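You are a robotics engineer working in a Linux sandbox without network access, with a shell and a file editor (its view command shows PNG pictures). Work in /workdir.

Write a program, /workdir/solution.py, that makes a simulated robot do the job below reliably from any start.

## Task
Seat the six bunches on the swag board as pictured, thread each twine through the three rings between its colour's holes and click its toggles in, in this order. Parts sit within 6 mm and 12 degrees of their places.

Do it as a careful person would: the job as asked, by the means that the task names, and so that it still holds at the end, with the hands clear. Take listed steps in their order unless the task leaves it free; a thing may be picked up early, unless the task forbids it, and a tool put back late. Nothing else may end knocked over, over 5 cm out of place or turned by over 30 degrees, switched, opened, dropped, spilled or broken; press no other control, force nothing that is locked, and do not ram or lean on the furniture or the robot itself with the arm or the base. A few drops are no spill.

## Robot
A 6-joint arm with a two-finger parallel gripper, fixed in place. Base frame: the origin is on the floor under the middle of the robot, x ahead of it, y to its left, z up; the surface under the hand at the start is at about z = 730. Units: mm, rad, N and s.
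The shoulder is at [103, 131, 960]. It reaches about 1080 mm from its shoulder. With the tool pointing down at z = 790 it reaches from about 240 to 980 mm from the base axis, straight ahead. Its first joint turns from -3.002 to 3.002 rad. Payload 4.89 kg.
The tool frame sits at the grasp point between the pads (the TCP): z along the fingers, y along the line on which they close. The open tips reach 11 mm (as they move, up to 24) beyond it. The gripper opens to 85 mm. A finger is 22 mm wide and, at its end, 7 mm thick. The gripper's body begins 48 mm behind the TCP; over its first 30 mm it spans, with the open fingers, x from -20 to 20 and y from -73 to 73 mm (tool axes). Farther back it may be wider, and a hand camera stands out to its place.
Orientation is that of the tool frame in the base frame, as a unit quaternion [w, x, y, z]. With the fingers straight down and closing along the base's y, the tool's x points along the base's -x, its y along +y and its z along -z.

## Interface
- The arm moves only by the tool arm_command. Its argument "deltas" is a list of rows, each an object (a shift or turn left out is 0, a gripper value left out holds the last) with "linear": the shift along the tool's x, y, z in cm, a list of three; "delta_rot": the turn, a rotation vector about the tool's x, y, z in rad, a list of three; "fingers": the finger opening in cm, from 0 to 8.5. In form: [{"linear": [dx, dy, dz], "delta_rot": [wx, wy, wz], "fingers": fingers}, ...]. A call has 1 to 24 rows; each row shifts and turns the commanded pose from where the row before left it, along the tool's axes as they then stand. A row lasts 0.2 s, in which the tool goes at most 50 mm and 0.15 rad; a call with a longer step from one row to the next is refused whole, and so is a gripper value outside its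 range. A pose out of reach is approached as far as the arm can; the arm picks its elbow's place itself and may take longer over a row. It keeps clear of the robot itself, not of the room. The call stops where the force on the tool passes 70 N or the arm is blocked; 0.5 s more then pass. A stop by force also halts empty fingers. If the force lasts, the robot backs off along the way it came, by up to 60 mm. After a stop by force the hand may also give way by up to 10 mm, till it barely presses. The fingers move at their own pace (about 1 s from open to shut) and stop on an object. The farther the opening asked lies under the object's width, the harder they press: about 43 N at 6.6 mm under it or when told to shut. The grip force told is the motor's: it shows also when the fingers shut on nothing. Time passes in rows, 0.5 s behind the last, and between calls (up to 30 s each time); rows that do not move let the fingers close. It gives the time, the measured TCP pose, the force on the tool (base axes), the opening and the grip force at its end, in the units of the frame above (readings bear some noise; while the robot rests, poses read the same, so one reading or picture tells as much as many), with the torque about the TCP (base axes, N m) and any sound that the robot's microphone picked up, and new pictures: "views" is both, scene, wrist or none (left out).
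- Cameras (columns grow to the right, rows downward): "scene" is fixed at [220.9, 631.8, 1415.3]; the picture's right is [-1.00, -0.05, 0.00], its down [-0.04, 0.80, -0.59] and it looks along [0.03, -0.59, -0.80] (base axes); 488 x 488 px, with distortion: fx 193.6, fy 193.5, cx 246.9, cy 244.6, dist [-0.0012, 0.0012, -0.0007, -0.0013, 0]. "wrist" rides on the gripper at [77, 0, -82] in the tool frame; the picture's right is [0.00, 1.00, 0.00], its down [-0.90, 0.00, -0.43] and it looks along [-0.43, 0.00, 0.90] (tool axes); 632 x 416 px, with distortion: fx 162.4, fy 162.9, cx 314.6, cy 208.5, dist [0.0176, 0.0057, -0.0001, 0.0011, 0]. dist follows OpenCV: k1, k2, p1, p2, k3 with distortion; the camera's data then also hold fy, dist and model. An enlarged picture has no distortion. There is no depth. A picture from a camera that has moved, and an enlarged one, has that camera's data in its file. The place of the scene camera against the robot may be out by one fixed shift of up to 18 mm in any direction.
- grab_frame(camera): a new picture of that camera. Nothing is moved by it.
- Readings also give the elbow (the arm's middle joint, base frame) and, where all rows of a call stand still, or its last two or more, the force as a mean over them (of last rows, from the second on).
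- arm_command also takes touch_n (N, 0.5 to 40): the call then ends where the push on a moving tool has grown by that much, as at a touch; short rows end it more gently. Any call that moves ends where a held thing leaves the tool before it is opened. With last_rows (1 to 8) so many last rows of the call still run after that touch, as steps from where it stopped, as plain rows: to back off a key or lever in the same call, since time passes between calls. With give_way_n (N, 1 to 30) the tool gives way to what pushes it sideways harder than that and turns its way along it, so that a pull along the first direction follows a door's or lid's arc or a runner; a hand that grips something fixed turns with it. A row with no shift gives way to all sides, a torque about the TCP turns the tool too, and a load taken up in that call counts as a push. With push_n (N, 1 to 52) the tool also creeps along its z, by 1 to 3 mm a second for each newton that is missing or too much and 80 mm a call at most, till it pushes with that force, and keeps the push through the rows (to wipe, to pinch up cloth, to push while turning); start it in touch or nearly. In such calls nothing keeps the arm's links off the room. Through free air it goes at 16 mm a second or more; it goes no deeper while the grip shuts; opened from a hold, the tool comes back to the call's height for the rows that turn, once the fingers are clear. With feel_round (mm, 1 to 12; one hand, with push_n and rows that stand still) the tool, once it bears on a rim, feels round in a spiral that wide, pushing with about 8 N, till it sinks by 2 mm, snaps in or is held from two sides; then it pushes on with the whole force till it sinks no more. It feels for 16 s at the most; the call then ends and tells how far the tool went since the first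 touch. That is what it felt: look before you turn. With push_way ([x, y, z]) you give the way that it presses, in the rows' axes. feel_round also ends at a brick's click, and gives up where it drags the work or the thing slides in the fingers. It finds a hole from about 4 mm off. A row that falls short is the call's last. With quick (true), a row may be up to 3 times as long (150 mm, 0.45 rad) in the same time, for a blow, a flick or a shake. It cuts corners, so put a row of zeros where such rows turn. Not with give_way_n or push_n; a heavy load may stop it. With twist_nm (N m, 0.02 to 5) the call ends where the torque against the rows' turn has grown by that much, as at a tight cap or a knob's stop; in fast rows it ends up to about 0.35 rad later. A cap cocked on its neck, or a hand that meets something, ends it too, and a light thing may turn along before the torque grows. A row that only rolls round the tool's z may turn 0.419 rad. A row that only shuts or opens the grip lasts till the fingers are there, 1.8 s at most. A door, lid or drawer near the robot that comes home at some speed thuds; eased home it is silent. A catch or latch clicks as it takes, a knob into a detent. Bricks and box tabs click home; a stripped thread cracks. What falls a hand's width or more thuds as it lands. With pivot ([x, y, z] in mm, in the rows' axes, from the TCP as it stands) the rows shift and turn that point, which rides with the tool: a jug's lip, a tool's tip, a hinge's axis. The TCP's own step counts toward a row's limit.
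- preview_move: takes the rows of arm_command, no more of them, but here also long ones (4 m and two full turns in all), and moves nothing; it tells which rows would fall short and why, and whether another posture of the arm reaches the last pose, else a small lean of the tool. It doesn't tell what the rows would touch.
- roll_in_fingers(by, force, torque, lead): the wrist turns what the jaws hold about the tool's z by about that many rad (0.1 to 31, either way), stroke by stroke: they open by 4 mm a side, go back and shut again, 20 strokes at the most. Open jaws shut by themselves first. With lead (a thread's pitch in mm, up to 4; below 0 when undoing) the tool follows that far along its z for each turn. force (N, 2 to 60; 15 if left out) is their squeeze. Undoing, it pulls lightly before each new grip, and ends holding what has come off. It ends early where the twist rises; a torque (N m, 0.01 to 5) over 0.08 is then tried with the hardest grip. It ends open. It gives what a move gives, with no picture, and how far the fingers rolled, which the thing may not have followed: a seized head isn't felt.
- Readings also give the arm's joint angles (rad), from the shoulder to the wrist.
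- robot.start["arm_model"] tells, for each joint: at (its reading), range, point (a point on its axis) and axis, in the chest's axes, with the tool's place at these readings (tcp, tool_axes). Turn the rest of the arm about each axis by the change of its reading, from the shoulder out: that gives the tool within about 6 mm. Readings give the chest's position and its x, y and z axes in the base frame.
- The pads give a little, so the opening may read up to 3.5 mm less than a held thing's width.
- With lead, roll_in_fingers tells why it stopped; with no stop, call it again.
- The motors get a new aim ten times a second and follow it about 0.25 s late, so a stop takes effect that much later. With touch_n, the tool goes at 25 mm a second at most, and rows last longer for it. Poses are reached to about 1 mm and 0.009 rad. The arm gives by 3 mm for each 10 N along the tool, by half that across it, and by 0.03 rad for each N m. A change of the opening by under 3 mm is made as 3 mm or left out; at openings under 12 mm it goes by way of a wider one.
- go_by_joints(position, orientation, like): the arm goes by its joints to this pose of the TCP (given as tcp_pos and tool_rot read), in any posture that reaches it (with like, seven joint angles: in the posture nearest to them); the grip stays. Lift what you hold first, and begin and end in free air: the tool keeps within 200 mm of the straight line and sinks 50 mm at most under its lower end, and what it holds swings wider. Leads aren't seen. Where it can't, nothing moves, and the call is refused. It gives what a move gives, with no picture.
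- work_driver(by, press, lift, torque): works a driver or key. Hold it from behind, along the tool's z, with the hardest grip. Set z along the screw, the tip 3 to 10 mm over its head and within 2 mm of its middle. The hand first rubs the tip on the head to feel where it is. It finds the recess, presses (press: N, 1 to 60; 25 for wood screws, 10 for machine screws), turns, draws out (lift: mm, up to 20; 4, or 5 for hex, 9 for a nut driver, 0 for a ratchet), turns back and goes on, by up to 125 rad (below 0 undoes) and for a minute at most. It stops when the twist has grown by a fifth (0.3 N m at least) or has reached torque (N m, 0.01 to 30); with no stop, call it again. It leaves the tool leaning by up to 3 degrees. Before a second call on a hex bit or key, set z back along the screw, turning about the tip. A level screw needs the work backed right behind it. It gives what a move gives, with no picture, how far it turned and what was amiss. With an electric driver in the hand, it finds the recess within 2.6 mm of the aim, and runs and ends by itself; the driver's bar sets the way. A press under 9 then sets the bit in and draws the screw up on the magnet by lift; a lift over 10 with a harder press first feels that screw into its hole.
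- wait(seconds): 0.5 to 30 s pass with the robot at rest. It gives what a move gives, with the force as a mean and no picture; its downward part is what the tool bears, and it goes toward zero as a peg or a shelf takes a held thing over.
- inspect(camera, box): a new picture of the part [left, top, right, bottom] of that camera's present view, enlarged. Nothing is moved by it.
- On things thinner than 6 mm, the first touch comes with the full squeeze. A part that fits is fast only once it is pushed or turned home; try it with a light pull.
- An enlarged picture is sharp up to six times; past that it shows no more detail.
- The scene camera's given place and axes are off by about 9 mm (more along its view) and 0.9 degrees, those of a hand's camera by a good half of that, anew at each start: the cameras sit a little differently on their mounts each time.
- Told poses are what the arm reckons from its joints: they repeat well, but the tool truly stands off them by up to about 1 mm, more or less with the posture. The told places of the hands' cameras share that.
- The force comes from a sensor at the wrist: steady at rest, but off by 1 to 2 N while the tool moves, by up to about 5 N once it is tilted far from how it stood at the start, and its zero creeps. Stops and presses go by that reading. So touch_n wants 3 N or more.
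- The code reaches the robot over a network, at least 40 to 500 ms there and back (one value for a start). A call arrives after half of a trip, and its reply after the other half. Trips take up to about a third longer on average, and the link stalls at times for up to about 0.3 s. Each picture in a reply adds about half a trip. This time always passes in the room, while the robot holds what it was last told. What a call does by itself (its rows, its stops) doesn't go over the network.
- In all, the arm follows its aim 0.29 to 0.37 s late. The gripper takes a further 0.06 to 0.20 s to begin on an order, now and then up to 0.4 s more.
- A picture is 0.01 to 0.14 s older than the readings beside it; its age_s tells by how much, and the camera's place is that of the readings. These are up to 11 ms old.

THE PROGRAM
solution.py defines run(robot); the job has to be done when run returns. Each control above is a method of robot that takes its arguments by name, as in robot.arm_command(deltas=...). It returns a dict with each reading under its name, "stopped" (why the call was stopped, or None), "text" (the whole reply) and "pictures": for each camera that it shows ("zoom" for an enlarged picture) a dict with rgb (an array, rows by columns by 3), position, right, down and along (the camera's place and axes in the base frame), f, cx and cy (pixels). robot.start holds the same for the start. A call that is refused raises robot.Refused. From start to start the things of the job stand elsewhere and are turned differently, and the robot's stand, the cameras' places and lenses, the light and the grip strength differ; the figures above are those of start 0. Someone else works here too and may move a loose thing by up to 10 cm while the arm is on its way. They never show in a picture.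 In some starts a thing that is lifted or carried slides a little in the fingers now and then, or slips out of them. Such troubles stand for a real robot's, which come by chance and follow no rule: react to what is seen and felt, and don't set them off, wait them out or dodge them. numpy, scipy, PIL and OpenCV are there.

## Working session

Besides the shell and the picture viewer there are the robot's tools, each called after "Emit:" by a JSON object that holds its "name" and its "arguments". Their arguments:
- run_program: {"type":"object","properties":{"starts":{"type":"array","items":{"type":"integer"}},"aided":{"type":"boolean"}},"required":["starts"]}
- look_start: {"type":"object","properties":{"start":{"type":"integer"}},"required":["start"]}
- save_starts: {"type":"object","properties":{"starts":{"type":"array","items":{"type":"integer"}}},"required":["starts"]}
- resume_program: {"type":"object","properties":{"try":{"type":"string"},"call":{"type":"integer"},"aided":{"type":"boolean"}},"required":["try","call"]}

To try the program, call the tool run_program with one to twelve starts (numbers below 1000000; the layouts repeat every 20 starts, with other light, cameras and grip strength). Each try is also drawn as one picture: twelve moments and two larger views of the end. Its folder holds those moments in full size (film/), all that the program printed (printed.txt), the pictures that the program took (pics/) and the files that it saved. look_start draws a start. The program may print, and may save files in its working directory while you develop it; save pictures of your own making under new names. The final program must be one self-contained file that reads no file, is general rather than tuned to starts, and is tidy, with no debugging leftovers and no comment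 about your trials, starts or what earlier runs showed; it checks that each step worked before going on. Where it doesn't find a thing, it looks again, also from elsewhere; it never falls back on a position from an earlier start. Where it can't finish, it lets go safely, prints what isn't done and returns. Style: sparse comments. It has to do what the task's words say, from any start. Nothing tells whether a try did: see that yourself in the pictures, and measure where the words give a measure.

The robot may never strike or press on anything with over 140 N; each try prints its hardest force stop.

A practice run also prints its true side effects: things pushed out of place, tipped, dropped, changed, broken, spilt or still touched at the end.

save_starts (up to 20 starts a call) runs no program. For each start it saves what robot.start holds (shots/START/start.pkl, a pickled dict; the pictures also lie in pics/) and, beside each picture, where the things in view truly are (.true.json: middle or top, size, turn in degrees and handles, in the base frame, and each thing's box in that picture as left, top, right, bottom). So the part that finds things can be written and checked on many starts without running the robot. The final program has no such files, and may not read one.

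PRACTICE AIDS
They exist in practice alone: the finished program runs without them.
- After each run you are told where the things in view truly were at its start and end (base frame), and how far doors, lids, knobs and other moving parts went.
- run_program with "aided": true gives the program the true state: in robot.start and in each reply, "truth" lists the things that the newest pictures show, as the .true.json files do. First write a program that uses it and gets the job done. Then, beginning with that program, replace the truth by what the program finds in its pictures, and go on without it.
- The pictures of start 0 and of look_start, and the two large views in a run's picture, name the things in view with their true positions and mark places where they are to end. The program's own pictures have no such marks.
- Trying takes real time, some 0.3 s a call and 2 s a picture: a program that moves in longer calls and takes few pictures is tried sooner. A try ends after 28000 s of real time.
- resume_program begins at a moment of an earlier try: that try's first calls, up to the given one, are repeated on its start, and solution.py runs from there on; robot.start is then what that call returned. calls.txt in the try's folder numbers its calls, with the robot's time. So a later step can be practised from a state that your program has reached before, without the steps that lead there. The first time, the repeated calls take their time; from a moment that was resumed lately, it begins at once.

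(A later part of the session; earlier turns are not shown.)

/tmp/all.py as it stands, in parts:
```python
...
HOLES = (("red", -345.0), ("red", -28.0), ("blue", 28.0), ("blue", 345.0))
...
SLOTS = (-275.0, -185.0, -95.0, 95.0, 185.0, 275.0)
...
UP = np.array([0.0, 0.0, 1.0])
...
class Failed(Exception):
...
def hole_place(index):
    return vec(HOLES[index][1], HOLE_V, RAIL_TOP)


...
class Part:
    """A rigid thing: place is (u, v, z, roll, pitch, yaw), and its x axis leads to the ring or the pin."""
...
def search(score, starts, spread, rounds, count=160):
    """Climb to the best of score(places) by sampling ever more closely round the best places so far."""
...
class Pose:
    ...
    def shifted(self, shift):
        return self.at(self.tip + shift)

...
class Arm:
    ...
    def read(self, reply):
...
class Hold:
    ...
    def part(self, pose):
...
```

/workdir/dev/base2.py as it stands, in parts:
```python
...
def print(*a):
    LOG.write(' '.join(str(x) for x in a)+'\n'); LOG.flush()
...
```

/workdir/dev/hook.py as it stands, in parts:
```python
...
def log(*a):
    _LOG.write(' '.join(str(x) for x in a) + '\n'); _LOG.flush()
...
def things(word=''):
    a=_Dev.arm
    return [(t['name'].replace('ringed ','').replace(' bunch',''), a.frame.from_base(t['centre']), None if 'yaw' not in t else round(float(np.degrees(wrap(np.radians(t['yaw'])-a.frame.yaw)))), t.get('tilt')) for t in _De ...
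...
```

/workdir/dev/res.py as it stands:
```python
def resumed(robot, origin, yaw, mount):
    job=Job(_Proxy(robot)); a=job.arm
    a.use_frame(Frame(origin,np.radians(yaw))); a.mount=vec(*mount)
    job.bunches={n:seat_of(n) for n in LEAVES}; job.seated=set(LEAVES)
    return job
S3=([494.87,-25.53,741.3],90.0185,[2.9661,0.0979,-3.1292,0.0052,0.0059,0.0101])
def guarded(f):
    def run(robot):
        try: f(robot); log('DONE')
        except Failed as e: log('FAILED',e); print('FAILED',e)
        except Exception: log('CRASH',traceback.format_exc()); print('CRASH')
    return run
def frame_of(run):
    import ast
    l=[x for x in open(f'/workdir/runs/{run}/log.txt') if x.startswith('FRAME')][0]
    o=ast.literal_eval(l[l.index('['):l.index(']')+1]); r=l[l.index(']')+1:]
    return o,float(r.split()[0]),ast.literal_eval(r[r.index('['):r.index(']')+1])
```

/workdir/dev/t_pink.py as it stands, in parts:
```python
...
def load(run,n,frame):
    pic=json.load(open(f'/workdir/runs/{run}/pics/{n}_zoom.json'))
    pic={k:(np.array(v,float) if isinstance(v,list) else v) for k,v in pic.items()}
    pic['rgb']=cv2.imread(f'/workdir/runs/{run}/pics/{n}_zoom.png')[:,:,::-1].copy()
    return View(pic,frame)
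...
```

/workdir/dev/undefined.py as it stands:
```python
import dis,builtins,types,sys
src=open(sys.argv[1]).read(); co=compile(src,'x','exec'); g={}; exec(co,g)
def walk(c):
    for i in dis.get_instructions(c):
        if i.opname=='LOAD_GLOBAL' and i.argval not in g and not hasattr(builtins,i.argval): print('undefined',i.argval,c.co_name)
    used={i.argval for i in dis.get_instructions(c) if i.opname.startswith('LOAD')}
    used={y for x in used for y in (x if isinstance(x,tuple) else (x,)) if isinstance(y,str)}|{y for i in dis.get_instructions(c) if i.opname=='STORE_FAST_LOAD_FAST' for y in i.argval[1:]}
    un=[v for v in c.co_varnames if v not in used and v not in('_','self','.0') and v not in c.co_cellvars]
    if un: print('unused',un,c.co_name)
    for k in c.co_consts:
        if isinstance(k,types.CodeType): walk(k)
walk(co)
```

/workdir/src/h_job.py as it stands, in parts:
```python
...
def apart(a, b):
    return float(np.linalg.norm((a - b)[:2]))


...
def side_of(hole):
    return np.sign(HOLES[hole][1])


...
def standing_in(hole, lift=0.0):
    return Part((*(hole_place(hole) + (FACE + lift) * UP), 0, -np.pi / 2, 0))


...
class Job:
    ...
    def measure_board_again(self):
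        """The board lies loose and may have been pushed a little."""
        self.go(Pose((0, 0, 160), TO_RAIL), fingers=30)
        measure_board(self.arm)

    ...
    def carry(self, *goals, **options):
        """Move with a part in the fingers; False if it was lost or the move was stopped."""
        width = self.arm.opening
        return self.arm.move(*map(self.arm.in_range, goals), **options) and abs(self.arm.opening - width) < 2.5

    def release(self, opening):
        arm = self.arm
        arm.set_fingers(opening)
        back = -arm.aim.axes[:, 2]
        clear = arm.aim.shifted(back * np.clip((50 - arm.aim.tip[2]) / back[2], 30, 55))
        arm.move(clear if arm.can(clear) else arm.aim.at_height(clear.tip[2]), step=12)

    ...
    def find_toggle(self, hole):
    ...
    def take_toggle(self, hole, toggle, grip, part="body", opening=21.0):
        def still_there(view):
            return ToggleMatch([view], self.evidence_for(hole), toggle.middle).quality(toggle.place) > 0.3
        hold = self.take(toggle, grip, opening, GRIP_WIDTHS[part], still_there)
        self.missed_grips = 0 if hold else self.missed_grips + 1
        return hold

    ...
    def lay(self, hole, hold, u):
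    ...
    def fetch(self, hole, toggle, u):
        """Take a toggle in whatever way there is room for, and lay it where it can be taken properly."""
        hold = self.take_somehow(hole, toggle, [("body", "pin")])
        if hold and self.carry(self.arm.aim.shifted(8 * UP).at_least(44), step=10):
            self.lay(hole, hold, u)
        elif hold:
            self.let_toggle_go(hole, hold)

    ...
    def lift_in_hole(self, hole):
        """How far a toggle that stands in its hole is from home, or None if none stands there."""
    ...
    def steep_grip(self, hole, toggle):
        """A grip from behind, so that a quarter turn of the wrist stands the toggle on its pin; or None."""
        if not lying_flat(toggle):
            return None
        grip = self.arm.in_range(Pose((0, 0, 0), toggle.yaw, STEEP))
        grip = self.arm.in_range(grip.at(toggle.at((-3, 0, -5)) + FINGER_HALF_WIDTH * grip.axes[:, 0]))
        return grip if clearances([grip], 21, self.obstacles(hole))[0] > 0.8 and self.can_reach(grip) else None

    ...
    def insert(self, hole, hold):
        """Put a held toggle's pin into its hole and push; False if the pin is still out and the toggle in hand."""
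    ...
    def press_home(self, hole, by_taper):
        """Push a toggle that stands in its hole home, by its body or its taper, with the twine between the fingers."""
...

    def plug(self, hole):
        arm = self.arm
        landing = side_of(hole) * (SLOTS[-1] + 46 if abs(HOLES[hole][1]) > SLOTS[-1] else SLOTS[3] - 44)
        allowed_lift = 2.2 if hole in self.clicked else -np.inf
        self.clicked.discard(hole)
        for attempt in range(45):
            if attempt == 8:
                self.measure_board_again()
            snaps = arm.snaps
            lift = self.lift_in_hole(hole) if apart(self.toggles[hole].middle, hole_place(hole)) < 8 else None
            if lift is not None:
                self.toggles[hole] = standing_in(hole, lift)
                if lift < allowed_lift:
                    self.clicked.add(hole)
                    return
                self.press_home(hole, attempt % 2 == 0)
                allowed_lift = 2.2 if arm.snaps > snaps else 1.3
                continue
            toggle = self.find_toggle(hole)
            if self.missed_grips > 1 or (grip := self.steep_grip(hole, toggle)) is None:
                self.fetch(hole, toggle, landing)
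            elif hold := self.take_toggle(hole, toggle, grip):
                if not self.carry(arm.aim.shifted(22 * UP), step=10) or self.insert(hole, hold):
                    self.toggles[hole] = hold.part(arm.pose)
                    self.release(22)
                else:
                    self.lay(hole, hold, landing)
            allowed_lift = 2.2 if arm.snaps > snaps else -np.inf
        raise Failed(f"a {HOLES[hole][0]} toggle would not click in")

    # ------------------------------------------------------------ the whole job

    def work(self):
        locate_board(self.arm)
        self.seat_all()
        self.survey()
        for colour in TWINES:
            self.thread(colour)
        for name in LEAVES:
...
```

View /workdir/pics/a.png

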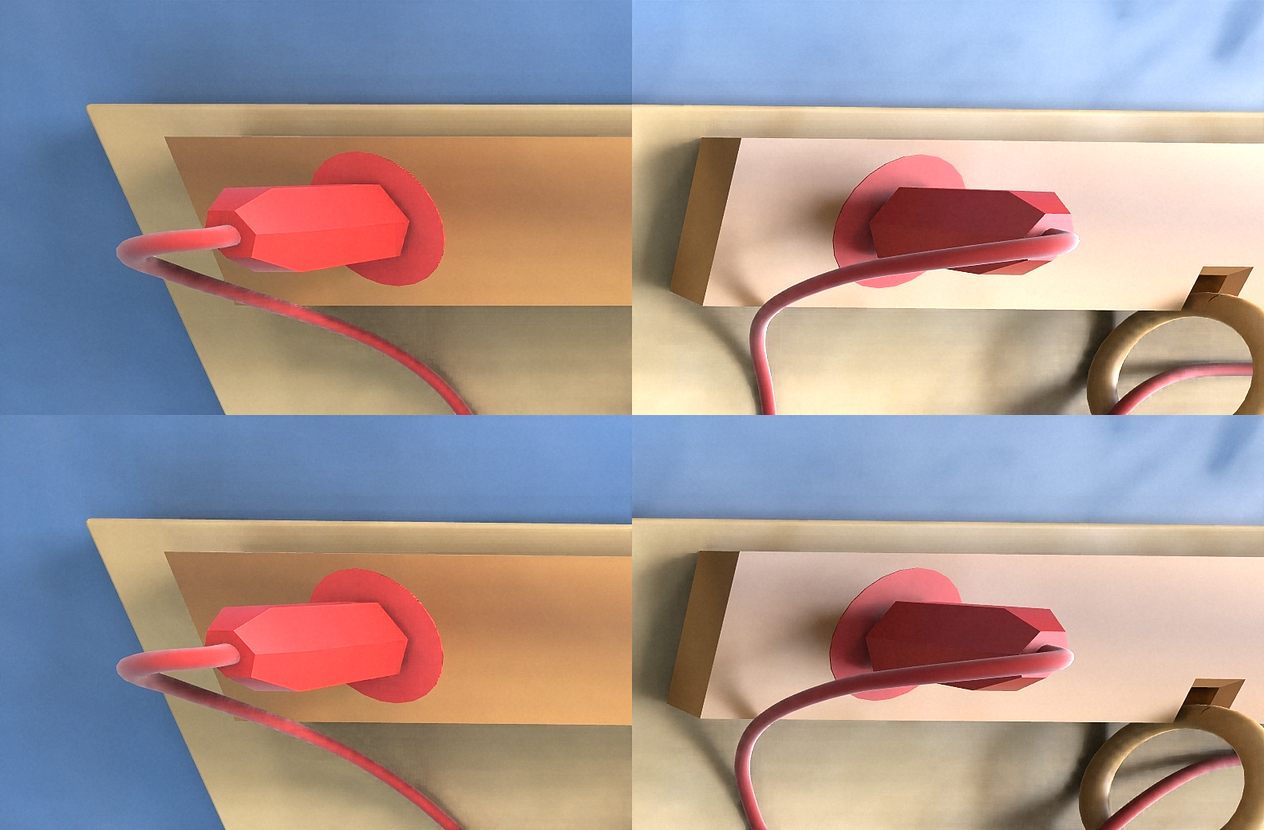

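```bash
cd /workdir && cat > dev/t_snap.py <<'EOF'
import glob,re,pickle,numpy as np
rows=[]
for f in sorted(glob.glob('/workdir/runs/0[3-7]*/log.txt')):
    L=open(f).read().split('\n'); d=f[:-8]
    last=None;snap=None;ev=[]
    for i,l in enumerate(L):
        if re.match(r'>> #\d+ (insert|press_home)',l): ev=[l.split()[2]]; snap=None
        if 'heard: snap' in l:
            m=re.search(r'F \[([^\]]*)\]',L[i+1]); snap=float(m.group(1).split()[2]) if m else 0
        m=re.search(r'look (v\d+) .*lift_in_hole',l)
        if m: last=m.group(1)
        m=re.search(r'lift_in_hole = (-?[\d.]+)',l)
        if m:
            p=pickle.load(open(f'{d}/{last}.pkl','rb'))
            ts=[t for t in p['truth'] if 'toggle' in t[0] and abs(t[1][1]-158)<4 and t[3]<20]
            if not ts: continue
            t=min(ts,key=lambda t:abs(abs(t[1][0]-p['tip'][0])-115)+ (0 if t[1][0]>p['tip'][0] else 999))
            rows.append((d.split('/')[-1],l.split()[1],ev[0] if ev else '-',snap,float(m.group(1)),round(t[1][2]+p['origin'][2]-767,1),t[3])); ev=[];snap=None
print(len(rows))
for r in rows:
    if r[4]>0.7 or r[5]>0.5 or r[2]=='press_home' or (r[3] is not None and r[3]<-4): print(r)
EOF
python3 dev/t_snap.py
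```

```text
866
('034_start24', '#593', 'insert', None, 4.9, np.float64(5.0), 0)
('034_start24', '#607', 'press_home', 21.4, 0.09, np.float64(0.0), 0)
('034_start28', '#624', 'insert', None, 4.81, np.float64(5.0), 2)
('034_start28', '#638', 'press_home', None, 5.15, np.float64(5.0), 0)
('034_start28', '#652', 'press_home', 10.5, -0.3, np.float64(0.0), 0)
('036_start33', '#608', 'insert', None, 4.97, np.float64(5.0), 0)
('036_start33', '#622', 'press_home', 16.9, 0.12, np.float64(0.0), 0)
('036_start33', '#664', 'insert', None, 5.19, np.float64(5.0), 2)
('036_start33', '#678', 'press_home', 21.4, -0.26, np.float64(0.0), 1)
('036_start37', '#571', 'insert', None, 4.37, np.float64(5.0), 0)
('036_start37', '#585', 'press_home', 18.6, -0.36, np.float64(0.0), 0)
('036_start41', '#959', 'insert', 2.7, 0.74, np.float64(0.0), 0)
('036_start43', '#751', 'insert', None, 4.38, np.float64(5.0), 1)
('036_start43', '#765', 'press_home', 24.7, -0.56, np.float64(0.0), 2)
('036_start44', '#556', 'insert', None, 4.65, np.float64(5.0), 0)
('036_start44', '#570', 'press_home', 20.4, -0.41, np.float64(0.0), 0)
('036_start44', '#626', 'insert', None, 4.77, np.float64(5.0), 2)
('036_start44', '#640', 'press_home', -0.9, -0.31, np.float64(0.0), 1)
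('041_start48', '#660', 'insert', None, 5.27, np.float64(5.0), 0)
('041_start48', '#674', 'press_home', 20.3, 0.22, np.float64(-1.0), 0)
('041_start50', '#540', 'insert', None, 5.14, np.float64(5.0), 3)
('041_start50', '#554', 'press_home', 21.7, -0.09, np.float64(0.0), 0)
('045_start54', '#697', 'insert', -6.0, -0.61, np.float64(0.0), 1)
('049_start54', '#610', 'insert', -5.1, 0.12, np.float64(0.0), 0)
('049_start55', '#472', 'insert', None, 4.66, np.float64(5.0), 0)
('049_start55', '#486', 'press_home', 16.0, -0.33, np.float64(0.0), 0)
('049_start55', '#542', 'insert', None, 5.03, np.float64(5.0), 2)
('049_start55', '#556', 'press_home', 19.0, -0.15, np.float64(0.0), 2)
('049_start55', '#577', 'insert', None, 4.47, np.float64(5.0), 0)
('049_start55', '#591', 'press_home', 20.4, -0.64, np.float64(0.0), 0)
('057_start203', '#498', 'insert', 0.4, 0.72, np.float64(0.0), 0)
('057_start203', '#923', 'insert', None, 2.37, np.float64(1.0), 2)
('057_start203', '#937', 'press_home', 20.6, 0.9, np.float64(0.0), 0)
('057_start203', '#965', '-', None, 1.0, np.float64(0.0), 0)
('057_start203', '#973', '-', None, 0.9, np.float64(0.0), 0)
('057_start203', '#977', '-', None, 0.76, np.float64(0.0), 1)
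('057_start208', '#500', 'insert', None, 4.94, np.float64(5.0), 0)
('057_start208', '#514', 'press_home', -0.2, -0.41, np.float64(0.0), 1)
('057_start208', '#848', 'insert', None, 4.51, np.float64(5.0), 0)
('057_start208', '#862', 'press_home', 4.6, -0.5, np.float64(0.0), 1)
('057_start212', '#910', 'insert', None, 5.89, np.float64(5.0), 3)
('057_start212', '#924', 'press_home', -0.4, -0.17, np.float64(0.0), 1)
('058_start213', '#734', 'insert', None, 6.02, np.float64(5.0), 3)
('058_start213', '#748', 'press_home', -0.3, 1.17, np.float64(0.0), 2)
('058_start213', '#1160', '-', None, 1.67, np.float64(0.0), 0)
('058_start217', '#580', 'insert', None, 5.15, np.float64(5.0), 3)
('058_start217', '#594', 'press_home', None, 4.65, np.float64(5.0), 1)
('058_start217', '#608', 'press_home', 24.2, -0.56, np.float64(0.0), 1)
('058_start217', '#805', 'insert', None, 5.15, np.float64(5.0), 3)
('058_start217', '#819', 'press_home', 24.0, -0.12, np.float64(0.0), 1)
('058_start219', '#736', 'insert', 1.0, 1.02, np.float64(0.0), 0)
('066_start231', '#793', 'insert', None, 6.52, np.float64(6.0), 5)
('066_start231', '#808', 'press_home', 4.1, -0.62, np.float64(0.0), 1)
('066_start233', '#902', 'insert', None, 2.17, np.float64(2.0), 2)
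('066_start233', '#917', 'press_home', 8.9, -1.01, np.float64(0.0), 0)
('066_start234', '#847', 'insert', None, 4.64, np.float64(5.0), 1)
('066_start234', '#862', 'press_home', 0.5, -0.28, np.float64(0.0), 1)
('067_start242', '#811', 'insert', None, 5.13, np.float64(5.0), 2)
('067_start242', '#826', 'press_home', 24.2, 0.14, np.float64(0.0), 2)
('067_start247', '#578', 'insert', 1.4, 0.83, np.float64(0.0), 0)
('067_start247', '#688', '-', None, 0.97, np.float64(0.0), 0)
('067_start249', '#526', 'insert', 1.2, 1.03, np.float64(0.0), 0)
('067_start249', '#688', '-', None, 0.73, np.float64(0.0), 0)
('067_start254', '#550', 'insert', -4.5, 0.09, np.float64(0.0), 0)
('067_start255', '#556', 'insert', None, 3.05, np.float64(3.0), 2)
('067_start255', '#571', 'press_home', 22.2, 0.22, np.float64(0.0), 1)
('067_start255', '#593', 'insert', None, 7.48, np.float64(6.0), 6)
('067_start255', '#608', 'press_home', 19.6, -0.5, np.float64(0.0), 0)
('072_start260', '#725', 'insert', None, 4.59, np.float64(5.0), 0)
('072_start260', '#740', 'press_home', 14.3, 0.3, np.float64(0.0), 0)
('072_start277', '#606', 'insert', None, 4.43, np.float64(5.0), 0)
('072_start277', '#621', 'press_home', 20.8, -0.56, np.float64(0.0), 0)
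('074_start307', '#475', 'insert', None, 5.08, np.float64(5.0), 0)
('074_start307', '#490', 'press_home', 19.7, 0.1, np.float64(-1.0), 0)
('075_start302', '#718', 'insert', -5.8, -0.28, np.float64(0.0), 1)
('075_start308', '#713', 'insert', -6.3, 1.63, np.float64(2.0), 2)
('075_start308', '#836', '-', None, 1.46, np.float64(2.0), 1)
('075_start310', '#519', 'insert', None, 3.4, np.float64(3.0), 2)
('075_start310', '#534', 'press_home', 22.3, -0.29, np.float64(0.0), 0)
```

```bash
cd /workdir && python3 - <<'EOF'
p='src/h_job.py'; s=open(p).read()
a=s.index('    def plug(self'); b=s.index('    # ------------------------------------------------------------ the whole job')
new='''    def bring_to_hole(self, hole):
        arm = self.arm
        landing = side_of(hole) * (SLOTS[-1] + 46 if abs(HOLES[hole][1]) > SLOTS[-1] else SLOTS[3] - 44)
        toggle = self.find_toggle(hole)
        if self.missed_grips > 1 or (grip := self.steep_grip(hole, toggle)) is None:
            self.fetch(hole, toggle, landing)
        elif hold := self.take_toggle(hole, toggle, grip):
            if not self.carry(arm.aim.shifted(22 * UP), step=10) or self.insert(hole, hold):
                self.toggles[hole] = hold.part(arm.pose)
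                self.release(22)
            else:
                self.lay(hole, hold, landing)

    def plug(self, hole):
        """Go on till a toggle has been heard to click, or pressed, and is seen to be home."""
        heard, presses = hole in self.clicked, 0
        self.clicked.discard(hole)
        for attempt in range(45):
            if attempt == 8:
                self.measure_board_again()
            snaps = self.arm.snaps
            lift = self.lift_in_hole(hole) if apart(self.toggles[hole].middle, hole_place(hole)) < 8 else None
            if lift is None:
                self.bring_to_hole(hole)
                presses = 0
            else:
                self.toggles[hole] = standing_in(hole, lift)
                # Twine across a toggle makes it seem higher, so one that does not yield to pressing gets more leeway.
                if (heard or presses) and lift < min(0.8 + 0.5 * presses, 2.2):
                    self.clicked.add(hole)
                    return
                self.press_home(hole, by_taper=presses % 2 == 1)
                presses += 1
            heard = self.arm.snaps > snaps
        raise Failed(f"a {HOLES[hole][0]} toggle would not click in")

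'''
open(p,'w').write(s[:a]+new+s[b:])
EOF
cat src/[a-h]_*.py > /tmp/all.py; python3 dev/undefined.py /tmp/all.py; awk 'length>120' /tmp/all.py
grep FRAME runs/075_start308/log.txt; sed -n 700,716p runs/075_start308/calls.txt
cat > dev/r308.py <<'EOF'

@guarded
def run(robot):
    job=resumed(robot,*frame_of('075_start308'))
    job.toggles={0:standing_in(0),1:Part((-53.6,157.1,22.5,0,0,0.8))}
    job.clicked={0}
    job.plug(0); log(things('toggle'))
    for t in (False,True):
        job.press_home(0,t); job.plug(0); log(things('toggle'))
EOF
cat src/[a-h]_*.py dev/hook.py dev/hook2.py dev/res.py dev/r308.py > solution.py
```

```text
FRAME [543.4, -437.51, 740.65] 45.059088679813634 [0.5338, -0.6583, 4.096, -0.003, 0.0086, -0.0073] cpu 107.11785867900001
700 1047.5 s arm_command
701 1047.6 s preview_move
702 1047.7 s preview_move
703 1047.8 s preview_move
704 1051.8 s arm_command
705 1054.0 s arm_command
706 1056.8 s arm_command
707 1059.0 s arm_command
708 1059.0 s preview_move
709 1060.5 s arm_command
710 1064.1 s arm_command
711 1064.2 s inspect
712 1067.2 s arm_command
713 1067.3 s inspect
714 1070.6 s arm_command
715 1070.7 s inspect
716 1072.2 s arm_command
```

Emit:
{"name": "resume_program", "arguments": {"try": "075_start308", "call": 711, "aided": true}}

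```text
start 308: the program ran to its end; ended at 1145 s after 51 calls; force stops 0; side effects: none; picture: runs/076_start308/film.png
truly, at the start (base frame, mm): ringed willow bunch middle [575.0, -543.0, 759.0], turned 45.0 degrees; ringed bud bunch middle [723.0, -394.0, 759.0], turned 45.0 degrees; ringed berry bunch middle [426.0, -691.0, 759.0], turned 45.0 degrees; ringed fern bunch middle [816.0, -317.0, 759.0], turned 51.0 degrees; ringed heather bunch middle [501.0, -617.0, 759.0], turned 45.0 degrees; ringed eucalyptus bunch middle [649.0, -468.0, 759.0], turned 45.0 degrees; red twine middle [287.0, -696.0, 743.0]; red toggle middle [369.0, -810.0, 747.0], turned 45.0 degrees; red toggle middle [400.0, -779.0, 747.0], turned 45.0 degrees; blue twine middle [803.0, -180.0, 743.0]; blue toggle middle [916.0, -262.0, 747.0], turned 45.0 degrees; blue toggle middle [885.0, -293.0, 747.0], turned 45.0 degrees; swag board middle [545.0, -438.0, 743.0], turned 45.0 degrees
truly, at the end (base frame, mm): ringed willow bunch middle [297.0, -580.0, 759.0], turned 45.0 degrees; ringed bud bunch middle [360.0, -516.0, 759.0], turned 45.0 degrees; ringed berry bunch middle [423.0, -452.0, 759.0], turned 44.0 degrees; ringed fern bunch middle [558.0, -318.0, 759.0], turned 45.0 degrees; ringed heather bunch middle [621.0, -254.0, 759.0], turned 45.0 degrees; ringed eucalyptus bunch middle [685.0, -191.0, 759.0], turned 45.0 degrees; red twine middle [281.0, -537.0, 751.0]; red toggle middle [188.0, -570.0, 766.0], turned 52.0 degrees; red toggle middle [395.0, -360.0, 763.0], turned -179.0 degrees; blue twine middle [683.0, -214.0, 749.0]; blue toggle middle [915.0, -261.0, 747.0], turned 49.0 degrees; blue toggle middle [465.0, -290.0, 763.0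], turned -95.0 degrees
```

```bash
cd /workdir && grep -v "look v" runs/076_start308/log.txt | cut -c1-200
```

```text
>> #0 plug 0
#1 move [-230.    97.8   66. ] [90.  0.  0.] err [ 0.3  0.2 -0.8] F [-0.1  1.6  0.4] o 26.4  1066.5
#3 move [-460.    97.8   66. ] [90.  0.  0.] err [ 0.2 -1.8 -0. ] F [0.6 1.8 0.4] o 26.4  1069.5
<< #4 lift_in_hole = 1.34
>> #4 press_home 0
#5 move [-245.    96.6   71. ] [90.  0.  0.] err [-1.1  0.1  0.1] F [0.1 1.3 0.3] o 26.4  1072.7
#7 move [-445.    96.6   71. ] [90.  0.  0.] err [ 0.4 -0.6  0.1] F [0.8 1.2 0. ] o 26.4  1075.8
#9 move [-345.   158.    67.9] [360.   0.   0.] err [ 0.5  0.3 -0.5] F [0.6 0.8 0. ] o 21.1  1079.2
#10 move [-345.   158.    29.9] [360.   0.   0.] err [ 0.2  0.1 -0.1] F [0.2 1.5 0.6] o 21.1  1082.5
#11 fingers 0.0 14.9 43.4 F [0.3 1.  0.6]
#12 move [-345.   158.    11.9] [360.   0.   0.] err [-0.9 -0.2 10.3] F [ 1.4  6.5 25.7] o 14.9 STOP None 1087.1
#13 fingers 21 21.7 0.0 F [0.1 1.  0.5]
#15 move [-345.  158.   50.] [0. 0. 0.] err [ 0.5 -0.3 -0. ] F [ 0.5  2.2 -0.2] o 21.7  1090.7
#16 move [-230.    97.8   66. ] [90.  0.  0.] err [-0.3 -0.8 -0.5] F [-0.1  1.2  0.5] o 26.4  1094.2
#18 move [-460.    97.8   66. ] [90.  0.  0.] err [-0.4 -0.1 -0.8] F [0.2 1.1 0.4] o 26.4  1096.4
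<< #19 lift_in_hole = -0.74
[('red toggle', array([-344.8,  158. ,   25.4]), 30, 0), ('red toggle', array([-50. , 159.8,  22.4]), 136, 90), ('blue toggle', array([ 387.4, -138.3,    6.4]), 4, 90), ('blue toggle', array([ 48.3, 1
>> #19 press_home 0 False
#20 move [-245.    96.6   68.9] [90.  0.  0.] err [0.2 0.3 0.4] F [-0.3  1.3  0.2] o 26.4  1099.6
#22 move [-445.    96.6   68.9] [90.  0.  0.] err [-0.7  0.4  0.1] F [0.6 1.3 0.2] o 26.4  1101.8
#24 move [-345.   158.    65.9] [375.   0.   0.] err [-0.6  0.1 -0. ] F [0.1 0.7 0.3] o 21.7  1104.8
#25 move [-345.   158.    27.9] [375.   0.   0.] err [-0.6 -0.6  0.1] F [0.4 1.6 0.9] o 21.7  1108.1
#26 fingers 0.0 14.3 42.5 F [0.6 1.4 0.9]
#27 move [-345.   158.     9.9] [375.   0.   0.] err [-1.1 -0.8 14.6] F [0.2 1.1 1.6] o 12.7 STOP stopped in row 12: the force on the tool changed by as much as was ask 1112.5
#28 fingers 21 20.8 0.0 F [-0.2  1.1  0.6]
#30 move [-345.9  157.1   54.4] [15. -0.  0.] err [0.3 0.9 0.2] F [ 0.2  1.3 -0.1] o 20.8  1115.1
>> #30 plug 0
#31 move [-230.    97.8   66. ] [90.  0.  0.] err [0.8 0.5 0.9] F [-0.1  1.6  0.2] o 25.7  1118.2
#33 move [-460.    97.8   66. ] [90.  0.  0.] err [-0.1  0.1 -0. ] F [0.8 1.3 0.2] o 25.7  1120.4
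<< #34 lift_in_hole = -0.58
[('red toggle', array([-344.8,  158. ,   26.4]), 15, 0), ('red toggle', array([-50. , 159.8,  22.4]), 136, 90), ('blue toggle', array([ 387.4, -138.3,    6.4]), 4, 90), ('blue toggle', array([ 48.3, 1
>> #34 press_home 0 True
#35 move [-245.    96.6   69.1] [90.  0.  0.] err [-0.7  0.3 -0.2] F [0.  1.4 0.3] o 25.7  1122.8
#37 move [-445.    96.6   69.1] [90.  0.  0.] err [-0.   0.6 -0.1] F [0.8 1.6 0.5] o 25.7  1124.8
#39 move [-345.  158.   66.] [360.   0.   0.] err [-0.1 -0.3  0.1] F [-0.1  1.2 -0.1] o 20.8  1128.2
#40 move [-345.   158.    41.2] [360.   0.   0.] err [ 0.2  0.1 -0.4] F [-0.1  1.6  0.9] o 20.8  1130.7
#41 fingers 10.5 11.5 3.8 F [0.4 1.3 1.1]
#42 move [-345.   158.    23.2] [360.   0.   0.] err [-0.6 -0.2 17.9] F [1.6 2.5 4.8] o 11.2 STOP stopped in row 10: the force on the tool changed by as much as was ask 1135.0
#43 fingers 21 20.8 0.0 F [-0.1  0.9  0.2]
#45 move [-345.5  157.8   71.1] [ 0. -0. -0.] err [ 0.8  0.7 -2.2] F [-0.3  1.3  0. ] o 20.8  1138.6
>> #45 plug 0
#46 move [-230.    97.8   66. ] [90.  0.  0.] err [-0.  -0.6 -0. ] F [-0.5  1.5  0.6] o 25.7  1141.8
#48 move [-460.    97.8   66. ] [90.  0.  0.] err [ 0.6 -0.1 -0.4] F [ 0.4  1.5 -0.3] o 25.7  1144.9
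<< #49 lift_in_hole = -0.61
[('red toggle', array([-344.8,  158. ,   25.4]), 7, 0), ('red toggle', array([-50. , 159.8,  22.4]), 136, 90), ('blue toggle', array([ 387.4, -138.3,    6.4]), 4, 90), ('blue toggle', array([ 49. , 15
DONE
```

```bash
cd /workdir && cp -r src src_bak_076 && cat src/[a-h]_*.py > solution.py && python3 dev/undefined.py solution.py; awk 'length>120' solution.py; grep -c "truth\|log(\"" solution.py; md5sum solution.py
```

```text
0
368eb3a98a5925a930994892fd292b5a  solution.py
```

Emit:
{"name": "run_program", "arguments": {"starts": [150,151,152,153,154,155,156,157,158,159]}}

```text
start 150: the program ran to its end; ended at 980 s after 615 calls; force stops 0; side effects: none; picture: runs/077_start150/film.png
truly, at the start (base frame, mm): ringed willow bunch middle [590.0, 72.0, 759.0], turned 90.0 degrees; ringed bud bunch middle [590.0, 282.0, 759.0], turned 90.0 degrees; ringed berry bunch middle [590.0, -138.0, 759.0], turned 90.0 degrees; ringed fern bunch middle [590.0, 388.0, 759.0], turned 90.0 degrees; ringed heather bunch middle [590.0, -32.0, 759.0], turned 90.0 degrees; ringed eucalyptus bunch middle [590.0, 178.0, 759.0], turned 90.0 degrees; red twine middle [495.0, -240.0, 743.0]; red toggle middle [633.0, -262.0, 747.0], turned 90.0 degrees; red toggle middle [633.0, -218.0, 747.0], turned 90.0 degrees; blue twine middle [495.0, 490.0, 743.0]; blue toggle middle [633.0, 512.0, 747.0], turned 90.0 degrees; blue toggle middle [633.0, 468.0, 747.0], turned 90.0 degrees; swag board middle [495.0, 125.0, 743.0], turned 90.0 degrees; bud posy middle [402.0, 808.0, 806.0], turned -90.0 degrees
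truly, at the end (base frame, mm): ringed willow bunch middle [419.0, -150.0, 759.0], turned 90.0 degrees; ringed bud bunch middle [420.0, -60.0, 759.0], turned 89.0 degrees; ringed berry bunch middle [420.0, 30.0, 759.0], turned 90.0 degrees; ringed fern bunch middle [420.0, 221.0, 759.0], turned 90.0 degrees; ringed heather bunch middle [420.0, 310.0, 759.0], turned 91.0 degrees; ringed eucalyptus bunch middle [420.0, 400.0, 759.0], turned 90.0 degrees; red twine middle [369.0, -88.0, 756.0]; red toggle middle [336.0, -220.0, 767.0], turned -65.0 degrees; red toggle middle [336.0, 97.0, 767.0], turned -115.0 degrees; blue twine middle [369.0, 345.0, 755.0]; blue toggle middle [336.0, 470.0, 767.0], turned -90.0 degrees; blue toggle middle [336.0, 153.0, 767.0], turned -34.0 degrees; swag board middle [495.0, 125.0, 743.0], turned 90.0 degrees
Done: six bunches seated, two twines threaded, four toggles in.

start 151: the program ran to its end; ended at 1020 s after 620 calls; force stops 0; side effects: none; picture: runs/077_start151/film.png
truly, at the start (base frame, mm): ringed willow bunch middle [433.0, -472.0, 759.0], turned 45.0 degrees; ringed bud bunch middle [582.0, -324.0, 759.0], turned 45.0 degrees; ringed berry bunch middle [285.0, -621.0, 759.0], turned 45.0 degrees; ringed fern bunch middle [656.0, -249.0, 759.0], turned 45.0 degrees; ringed heather bunch middle [359.0, -546.0, 759.0], turned 45.0 degrees; ringed eucalyptus bunch middle [508.0, -398.0, 759.0], turned 45.0 degrees; red twine middle [145.0, -626.0, 743.0]; red toggle middle [227.0, -739.0, 747.0], turned 45.0 degrees; red toggle middle [258.0, -708.0, 747.0], turned 45.0 degrees; blue twine middle [661.0, -110.0, 743.0]; blue toggle middle [775.0, -192.0, 747.0], turned 45.0 degrees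; blue toggle middle [743.0, -223.0, 747.0], turned 45.0 degrees; swag board middle [403.0, -368.0, 743.0], turned 45.0 degrees
truly, at the end (base frame, mm): ringed willow bunch middle [155.0, -509.0, 759.0], turned 45.0 degrees; ringed bud bunch middle [219.0, -445.0, 759.0], turned 45.0 degrees; ringed berry bunch middle [283.0, -382.0, 759.0], turned 45.0 degrees; ringed fern bunch middle [417.0, -247.0, 759.0], turned 45.0 degrees; ringed heather bunch middle [480.0, -183.0, 759.0], turned 45.0 degrees; ringed eucalyptus bunch middle [544.0, -120.0, 759.0], turned 45.0 degrees; red twine middle [155.0, -433.0, 755.0]; red toggle middle [47.0, -499.0, 767.0], turned 149.0 degrees; red toggle middle [271.0, -275.0, 767.0], turned 110.0 degrees; blue twine middle [472.0, -117.0, 755.0]; blue toggle middle [535.0, -11.0, 767.0], turned -134.0 degrees; blue toggle middle [311.0, -236.0, 767.0], turned -105.0 degrees; swag board middle [403.0, -368.0, 743.0], turned 45.0 degrees
Done: six bunches seated, two twines threaded, four toggles in.

start 152: the program ran to its end; ended at 989 s after 666 calls; force stops 0; side effects: none; picture: runs/077_start152/film.png
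truly, at the start (base frame, mm): ringed willow bunch middle [575.0, -472.0, 759.0], turned 45.0 degrees; ringed bud bunch middle [723.0, -323.0, 759.0], turned 45.0 degrees; ringed berry bunch middle [426.0, -620.0, 759.0], turned 45.0 degrees; ringed fern bunch middle [798.0, -249.0, 759.0], turned 45.0 degrees; ringed heather bunch middle [501.0, -546.0, 759.0], turned 45.0 degrees; ringed eucalyptus bunch middle [649.0, -398.0, 759.0], turned 45.0 degrees; red twine middle [287.0, -626.0, 743.0]; red toggle middle [400.0, -708.0, 747.0], turned 45.0 degrees; blue twine middle [803.0, -109.0, 743.0]; blue toggle middle [916.0, -192.0, 747.0], turned 45.0 degrees; blue toggle middle [885.0, -223.0, 747.0], turned 45.0 degrees
truly, at the end (base frame, mm): ringed willow bunch middle [297.0, -508.0, 759.0], turned 45.0 degrees; ringed bud bunch middle [361.0, -445.0, 759.0], turned 45.0 degrees; ringed berry bunch middle [425.0, -381.0, 759.0], turned 45.0 degrees; ringed fern bunch middle [559.0, -247.0, 759.0], turned 45.0 degrees; ringed heather bunch middle [622.0, -183.0, 759.0], turned 45.0 degrees; ringed eucalyptus bunch middle [686.0, -121.0, 759.0], turned 45.0 degrees; red twine middle [298.0, -435.0, 756.0]; red toggle middle [188.0, -499.0, 767.0], turned -160.0 degrees; red toggle middle [412.0, -275.0, 767.0], turned 169.0 degrees; blue twine middle [610.0, -124.0, 755.0]; blue toggle middle [676.0, -11.0, 767.0], turned -165.0 degrees; blue toggle middle [452.0, -235.0, 767.0], turned -105.0 degrees; swag board middle [545.0, -368.0, 743.0], turned 45.0 degrees
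Done: six bunches seated, two twines threaded, four toggles in.

start 153: the program ran to its end; ended at 967 s after 635 calls; force stops 0; side effects: none; picture: runs/077_start153/film.png
truly, at the start (base frame, mm): ringed willow bunch middle [469.0, -437.0, 759.0], turned 45.0 degrees; ringed bud bunch middle [617.0, -288.0, 759.0], turned 45.0 degrees; ringed berry bunch middle [320.0, -585.0, 759.0], turned 45.0 degrees; ringed fern bunch middle [691.0, -214.0, 759.0], turned 45.0 degrees; ringed heather bunch middle [395.0, -511.0, 759.0], turned 45.0 degrees; ringed eucalyptus bunch middle [543.0, -362.0, 759.0], turned 45.0 degrees; red twine middle [180.0, -590.0, 743.0]; red toggle middle [263.0, -704.0, 747.0], turned 45.0 degrees; red toggle middle [294.0, -673.0, 747.0], turned 45.0 degrees; blue twine middle [696.0, -74.0, 743.0]; blue toggle middle [810.0, -156.0, 747.0], turned 45.0 degrees; blue toggle middle [779.0, -187.0, 747.0], turned 45.0 degrees; swag board middle [439.0, -332.0, 743.0], turned 45.0 degrees
truly, at the end (base frame, mm): ringed willow bunch middle [189.0, -471.0, 759.0], turned 45.0 degrees; ringed bud bunch middle [255.0, -410.0, 759.0], turned 45.0 degrees; ringed berry bunch middle [318.0, -346.0, 759.0], turned 45.0 degrees; ringed fern bunch middle [453.0, -212.0, 759.0], turned 45.0 degrees; ringed heather bunch middle [516.0, -147.0, 759.0], turned 45.0 degrees; ringed eucalyptus bunch middle [581.0, -84.0, 759.0], turned 45.0 degrees; red twine middle [187.0, -398.0, 754.0]; red toggle middle [82.0, -464.0, 767.0], turned 150.0 degrees; red toggle middle [306.0, -240.0, 767.0], turned -130.0 degrees; blue twine middle [505.0, -88.0, 755.0]; blue toggle middle [570.0, 24.0, 767.0], turned -149.0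 degrees; blue toggle middle [346.0, -200.0, 767.0], turned -106.0 degrees; swag board middle [439.0, -332.0, 743.0], turned 45.0 degrees
Done: six bunches seated, two twines threaded, four toggles in.

start 154: the program ran to its end; ended at 1032 s after 616 calls; force stops 0; side effects: none; picture: runs/077_start154/film.png
truly, at the start (base frame, mm): ringed willow bunch middle [469.0, -507.0, 759.0], turned 45.0 degrees; ringed bud bunch middle [617.0, -359.0, 759.0], turned 45.0 degrees; ringed berry bunch middle [320.0, -656.0, 759.0], turned 45.0 degrees; ringed fern bunch middle [691.0, -284.0, 759.0], turned 45.0 degrees; ringed heather bunch middle [395.0, -582.0, 759.0], turned 45.0 degrees; ringed eucalyptus bunch middle [543.0, -433.0, 759.0], turned 45.0 degrees; red twine middle [180.0, -661.0, 743.0]; red toggle middle [263.0, -774.0, 747.0], turned 45.0 degrees; red toggle middle [294.0, -743.0, 747.0], turned 45.0 degrees; blue twine middle [696.0, -145.0, 743.0]; blue toggle middle [810.0, -227.0, 747.0], turned 45.0 degrees; blue toggle middle [779.0, -258.0, 747.0], turned 45.0 degrees; swag board middle [439.0, -403.0, 743.0], turned 45.0 degrees
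truly, at the end (base frame, mm): ringed willow bunch middle [191.0, -545.0, 759.0], turned 45.0 degrees; ringed bud bunch middle [254.0, -480.0, 759.0], turned 44.0 degrees; ringed berry bunch middle [317.0, -417.0, 759.0], turned 45.0 degrees; ringed fern bunch middle [452.0, -282.0, 759.0], turned 45.0 degrees; ringed heather bunch middle [516.0, -219.0, 759.0], turned 45.0 degrees; ringed eucalyptus bunch middle [579.0, -155.0, 759.0], turned 45.0 degrees; red twine middle [186.0, -470.0, 754.0]; red toggle middle [306.0, -310.0, 767.0], turned 173.0 degrees; blue twine middle [503.0, -158.0, 756.0]; blue toggle middle [570.0, -46.0, 767.0], turned -134.0 degrees; blue toggle middle [346.0, -271.0, 767.0], turned -81.0 degrees; swag board middle [439.0, -403.0, 743.0], turned 45.0 degrees
Done: six bunches seated, two twines threaded, four toggles in.

start 155: the program ran to its end; ended at 980 s after 613 calls; force stops 0; side effects: none; picture: runs/077_start155/film.png
truly, at the start (base frame, mm): ringed willow bunch middle [610.0, -507.0, 759.0], turned 45.0 degrees; ringed bud bunch middle [759.0, -359.0, 759.0], turned 45.0 degrees; ringed berry bunch middle [462.0, -656.0, 759.0], turned 45.0 degrees; ringed fern bunch middle [833.0, -284.0, 759.0], turned 45.0 degrees; ringed heather bunch middle [536.0, -582.0, 759.0], turned 45.0 degrees; ringed eucalyptus bunch middle [684.0, -433.0, 759.0], turned 45.0 degrees; red twine middle [322.0, -661.0, 743.0]; red toggle middle [404.0, -774.0, 747.0], turned 45.0 degrees; red toggle middle [435.0, -743.0, 747.0], turned 45.0 degrees; blue twine middle [838.0, -145.0, 743.0]; blue toggle middle [951.0, -227.0, 747.0], turned 45.0 degrees; blue toggle middle [920.0, -258.0, 747.0], turned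 45.0 degrees; swag board middle [580.0, -403.0, 743.0], turned 45.0 degrees
truly, at the end (base frame, mm): ringed willow bunch middle [332.0, -544.0, 759.0], turned 45.0 degrees; ringed bud bunch middle [395.0, -479.0, 759.0], turned 45.0 degrees; ringed berry bunch middle [460.0, -416.0, 759.0], turned 45.0 degrees; ringed fern bunch middle [594.0, -283.0, 759.0], turned 45.0 degrees; ringed heather bunch middle [657.0, -218.0, 759.0], turned 46.0 degrees; ringed eucalyptus bunch middle [722.0, -155.0, 759.0], turned 45.0 degrees; red twine middle [335.0, -469.0, 756.0]; red toggle middle [448.0, -310.0, 767.0], turned 171.0 degrees; blue twine middle [647.0, -156.0, 756.0]; blue toggle middle [711.0, -46.0, 767.0], turned -133.0 degrees; blue toggle middle [487.0, -271.0, 767.0], turned -20.0 degrees; swag board middle [580.0, -403.0, 743.0], turned 45.0 degrees
Done: six bunches seated, two twines threaded, four toggles in.

start 156: the program ran to its end; ended at 872 s after 634 calls; force stops 0; side effects: none; picture: runs/077_start156/film.png
truly, at the start (base frame, mm): ringed willow bunch middle [575.0, -401.0, 759.0], turned 45.0 degrees; ringed bud bunch middle [723.0, -253.0, 759.0], turned 45.0 degrees; ringed berry bunch middle [464.0, -579.0, 759.0], turned -125.0 degrees; ringed fern bunch middle [797.0, -178.0, 759.0], turned 45.0 degrees; ringed heather bunch middle [501.0, -475.0, 759.0], turned 45.0 degrees; ringed eucalyptus bunch middle [649.0, -327.0, 759.0], turned 45.0 degrees; red twine middle [287.0, -555.0, 743.0]; red toggle middle [369.0, -668.0, 747.0], turned 45.0 degrees; red toggle middle [400.0, -637.0, 747.0], turned 45.0 degrees; blue twine middle [802.0, -38.0, 743.0]; blue toggle middle [916.0, -121.0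, 747.0], turned 45.0 degrees
truly, at the end (base frame, mm): ringed willow bunch middle [298.0, -438.0, 759.0], turned 45.0 degrees; ringed bud bunch middle [361.0, -374.0, 759.0], turned 45.0 degrees; ringed berry bunch middle [424.0, -309.0, 759.0], turned 45.0 degrees; ringed fern bunch middle [559.0, -176.0, 759.0], turned 45.0 degrees; ringed heather bunch middle [622.0, -112.0, 759.0], turned 45.0 degrees; ringed eucalyptus bunch middle [686.0, -48.0, 759.0], turned 45.0 degrees; red twine middle [297.0, -364.0, 756.0]; red toggle middle [188.0, -429.0, 767.0], turned 146.0 degrees; red toggle middle [412.0, -204.0, 767.0], turned -129.0 degrees; blue twine middle [614.0, -45.0, 755.0]; blue toggle middle [677.0, 60.0, 767.0], turned -134.0 degrees; blue toggle middle [453.0, -164.0, 767.0], turned -105.0 degrees; swag board middle [545.0, -297.0, 743.0], turned 45.0 degrees
Done: six bunches seated, two twines threaded, four toggles in.

start 157: the program ran to its end; ended at 885 s after 616 calls; force stops 0; side effects: none; picture: runs/077_start157/film.png
truly, at the start (base frame, mm): ringed willow bunch middle [539.0, -437.0, 759.0], turned 45.0 degrees; ringed bud bunch middle [688.0, -288.0, 759.0], turned 45.0 degrees; ringed berry bunch middle [391.0, -585.0, 759.0], turned 45.0 degrees; ringed fern bunch middle [762.0, -214.0, 759.0], turned 45.0 degrees; ringed heather bunch middle [465.0, -511.0, 759.0], turned 45.0 degrees; ringed eucalyptus bunch middle [614.0, -362.0, 759.0], turned 45.0 degrees; red twine middle [251.0, -590.0, 743.0]; red toggle middle [334.0, -704.0, 747.0], turned 45.0 degrees; red toggle middle [365.0, -673.0, 747.0], turned 45.0 degrees; blue twine middle [767.0, -74.0, 743.0]; blue toggle middle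 [881.0, -156.0, 747.0], turned 45.0 degrees; blue toggle middle [850.0, -187.0, 747.0], turned 45.0 degrees; swag board middle [509.0, -332.0, 743.0], turned 45.0 degrees
truly, at the end (base frame, mm): ringed willow bunch middle [260.0, -471.0, 759.0], turned 45.0 degrees; ringed bud bunch middle [326.0, -409.0, 759.0], turned 45.0 degrees; ringed berry bunch middle [388.0, -344.0, 759.0], turned 45.0 degrees; ringed fern bunch middle [524.0, -211.0, 759.0], turned 45.0 degrees; ringed heather bunch middle [587.0, -147.0, 759.0], turned 45.0 degrees; ringed eucalyptus bunch middle [651.0, -84.0, 759.0], turned 45.0 degrees; red twine middle [254.0, -398.0, 756.0]; red toggle middle [377.0, -240.0, 767.0], turned -70.0 degrees; blue twine middle [576.0, -85.0, 756.0]; blue toggle middle [641.0, 24.0, 767.0], turned -134.0 degrees; blue toggle middle [417.0, -200.0, 767.0], turned -78.0 degrees; swag board middle [509.0, -332.0, 743.0], turned 45.0 degrees
Done: six bunches seated, two twines threaded, four toggles in.

start 158: the program ran to its end; ended at 909 s after 645 calls; force stops 0; side effects: none; picture: runs/077_start158/film.png
truly, at the start (base frame, mm): ringed willow bunch middle [539.0, -437.0, 759.0], turned 45.0 degrees; ringed bud bunch middle [688.0, -288.0, 759.0], turned 45.0 degrees; ringed berry bunch middle [391.0, -585.0, 759.0], turned 45.0 degrees; ringed fern bunch middle [823.0, -247.0, 759.0], turned -134.0 degrees; ringed heather bunch middle [465.0, -511.0, 759.0], turned 45.0 degrees; ringed eucalyptus bunch middle [614.0, -362.0, 759.0], turned 45.0 degrees; red twine middle [251.0, -590.0, 743.0]; red toggle middle [334.0, -704.0, 747.0], turned 45.0 degrees; red toggle middle [365.0, -673.0, 747.0], turned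 45.0 degrees; blue twine middle [767.0, -74.0, 743.0]; blue toggle middle [881.0, -156.0, 747.0], turned 45.0 degrees; blue toggle middle [850.0, -187.0, 747.0], turned 45.0 degrees; swag board middle [509.0, -332.0, 743.0], turned 45.0 degrees
truly, at the end (base frame, mm): ringed willow bunch middle [262.0, -473.0, 759.0], turned 45.0 degrees; ringed bud bunch middle [326.0, -410.0, 759.0], turned 45.0 degrees; ringed berry bunch middle [389.0, -346.0, 759.0], turned 45.0 degrees; ringed fern bunch middle [523.0, -214.0, 759.0], turned 43.0 degrees; ringed heather bunch middle [586.0, -148.0, 759.0], turned 45.0 degrees; ringed eucalyptus bunch middle [651.0, -84.0, 759.0], turned 46.0 degrees; red twine middle [261.0, -398.0, 756.0]; red toggle middle [153.0, -464.0, 767.0], turned 174.0 degrees; red toggle middle [377.0, -240.0, 767.0], turned 111.0 degrees; blue twine middle [578.0, -81.0, 755.0]; blue toggle middle [641.0, 24.0, 767.0], turned -135.0 degrees; blue toggle middle [417.0, -200.0, 767.0], turned -75.0 degrees; swag board middle [509.0, -332.0, 743.0], turned 45.0 degrees
Done: six bunches seated, two twines threaded, four toggles in.

start 159: the program ran to its end; ended at 1211 s after 637 calls; force stops 0; side effects: none; picture: runs/077_start159/film.png
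truly, at the start (base frame, mm): ringed willow bunch middle [504.0, -401.0, 759.0], turned 45.0 degrees; ringed bud bunch middle [653.0, -253.0, 759.0], turned 45.0 degrees; ringed berry bunch middle [356.0, -550.0, 759.0], turned 45.0 degrees; ringed fern bunch middle [727.0, -178.0, 759.0], turned 45.0 degrees; ringed heather bunch middle [430.0, -476.0, 759.0], turned 45.0 degrees; ringed eucalyptus bunch middle [578.0, -327.0, 759.0], turned 45.0 degrees; red twine middle [216.0, -555.0, 743.0]; red toggle middle [329.0, -637.0, 747.0], turned 45.0 degrees; blue twine middle [732.0, -39.0, 743.0]; blue toggle middle [845.0, -121.0, 747.0], turned 45.0 degrees; blue toggle middle [814.0, -152.0, 747.0], turned 45.0 degrees; swag board middle [474.0, -297.0, 743.0], turned 45.0 degrees
truly, at the end (base frame, mm): ringed willow bunch middle [226.0, -438.0, 759.0], turned 45.0 degrees; ringed bud bunch middle [289.0, -375.0, 759.0], turned 45.0 degrees; ringed berry bunch middle [353.0, -311.0, 759.0], turned 45.0 degrees; ringed fern bunch middle [486.0, -176.0, 759.0], turned 45.0 degrees; ringed heather bunch middle [551.0, -114.0, 759.0], turned 45.0 degrees; ringed eucalyptus bunch middle [614.0, -49.0, 759.0], turned 45.0 degrees; red twine middle [221.0, -365.0, 754.0]; red toggle middle [341.0, -205.0, 767.0], turned -130.0 degrees; blue twine middle [541.0, -51.0, 756.0]; blue toggle middle [605.0, 59.0, 767.0], turned -134.0 degrees; blue toggle middle [381.0, -165.0, 767.0], turned -14.0 degrees; swag board middle [474.0, -297.0, 743.0], turned 45.0 degrees
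Done: six bunches seated, two twines threaded, four toggles in.
```

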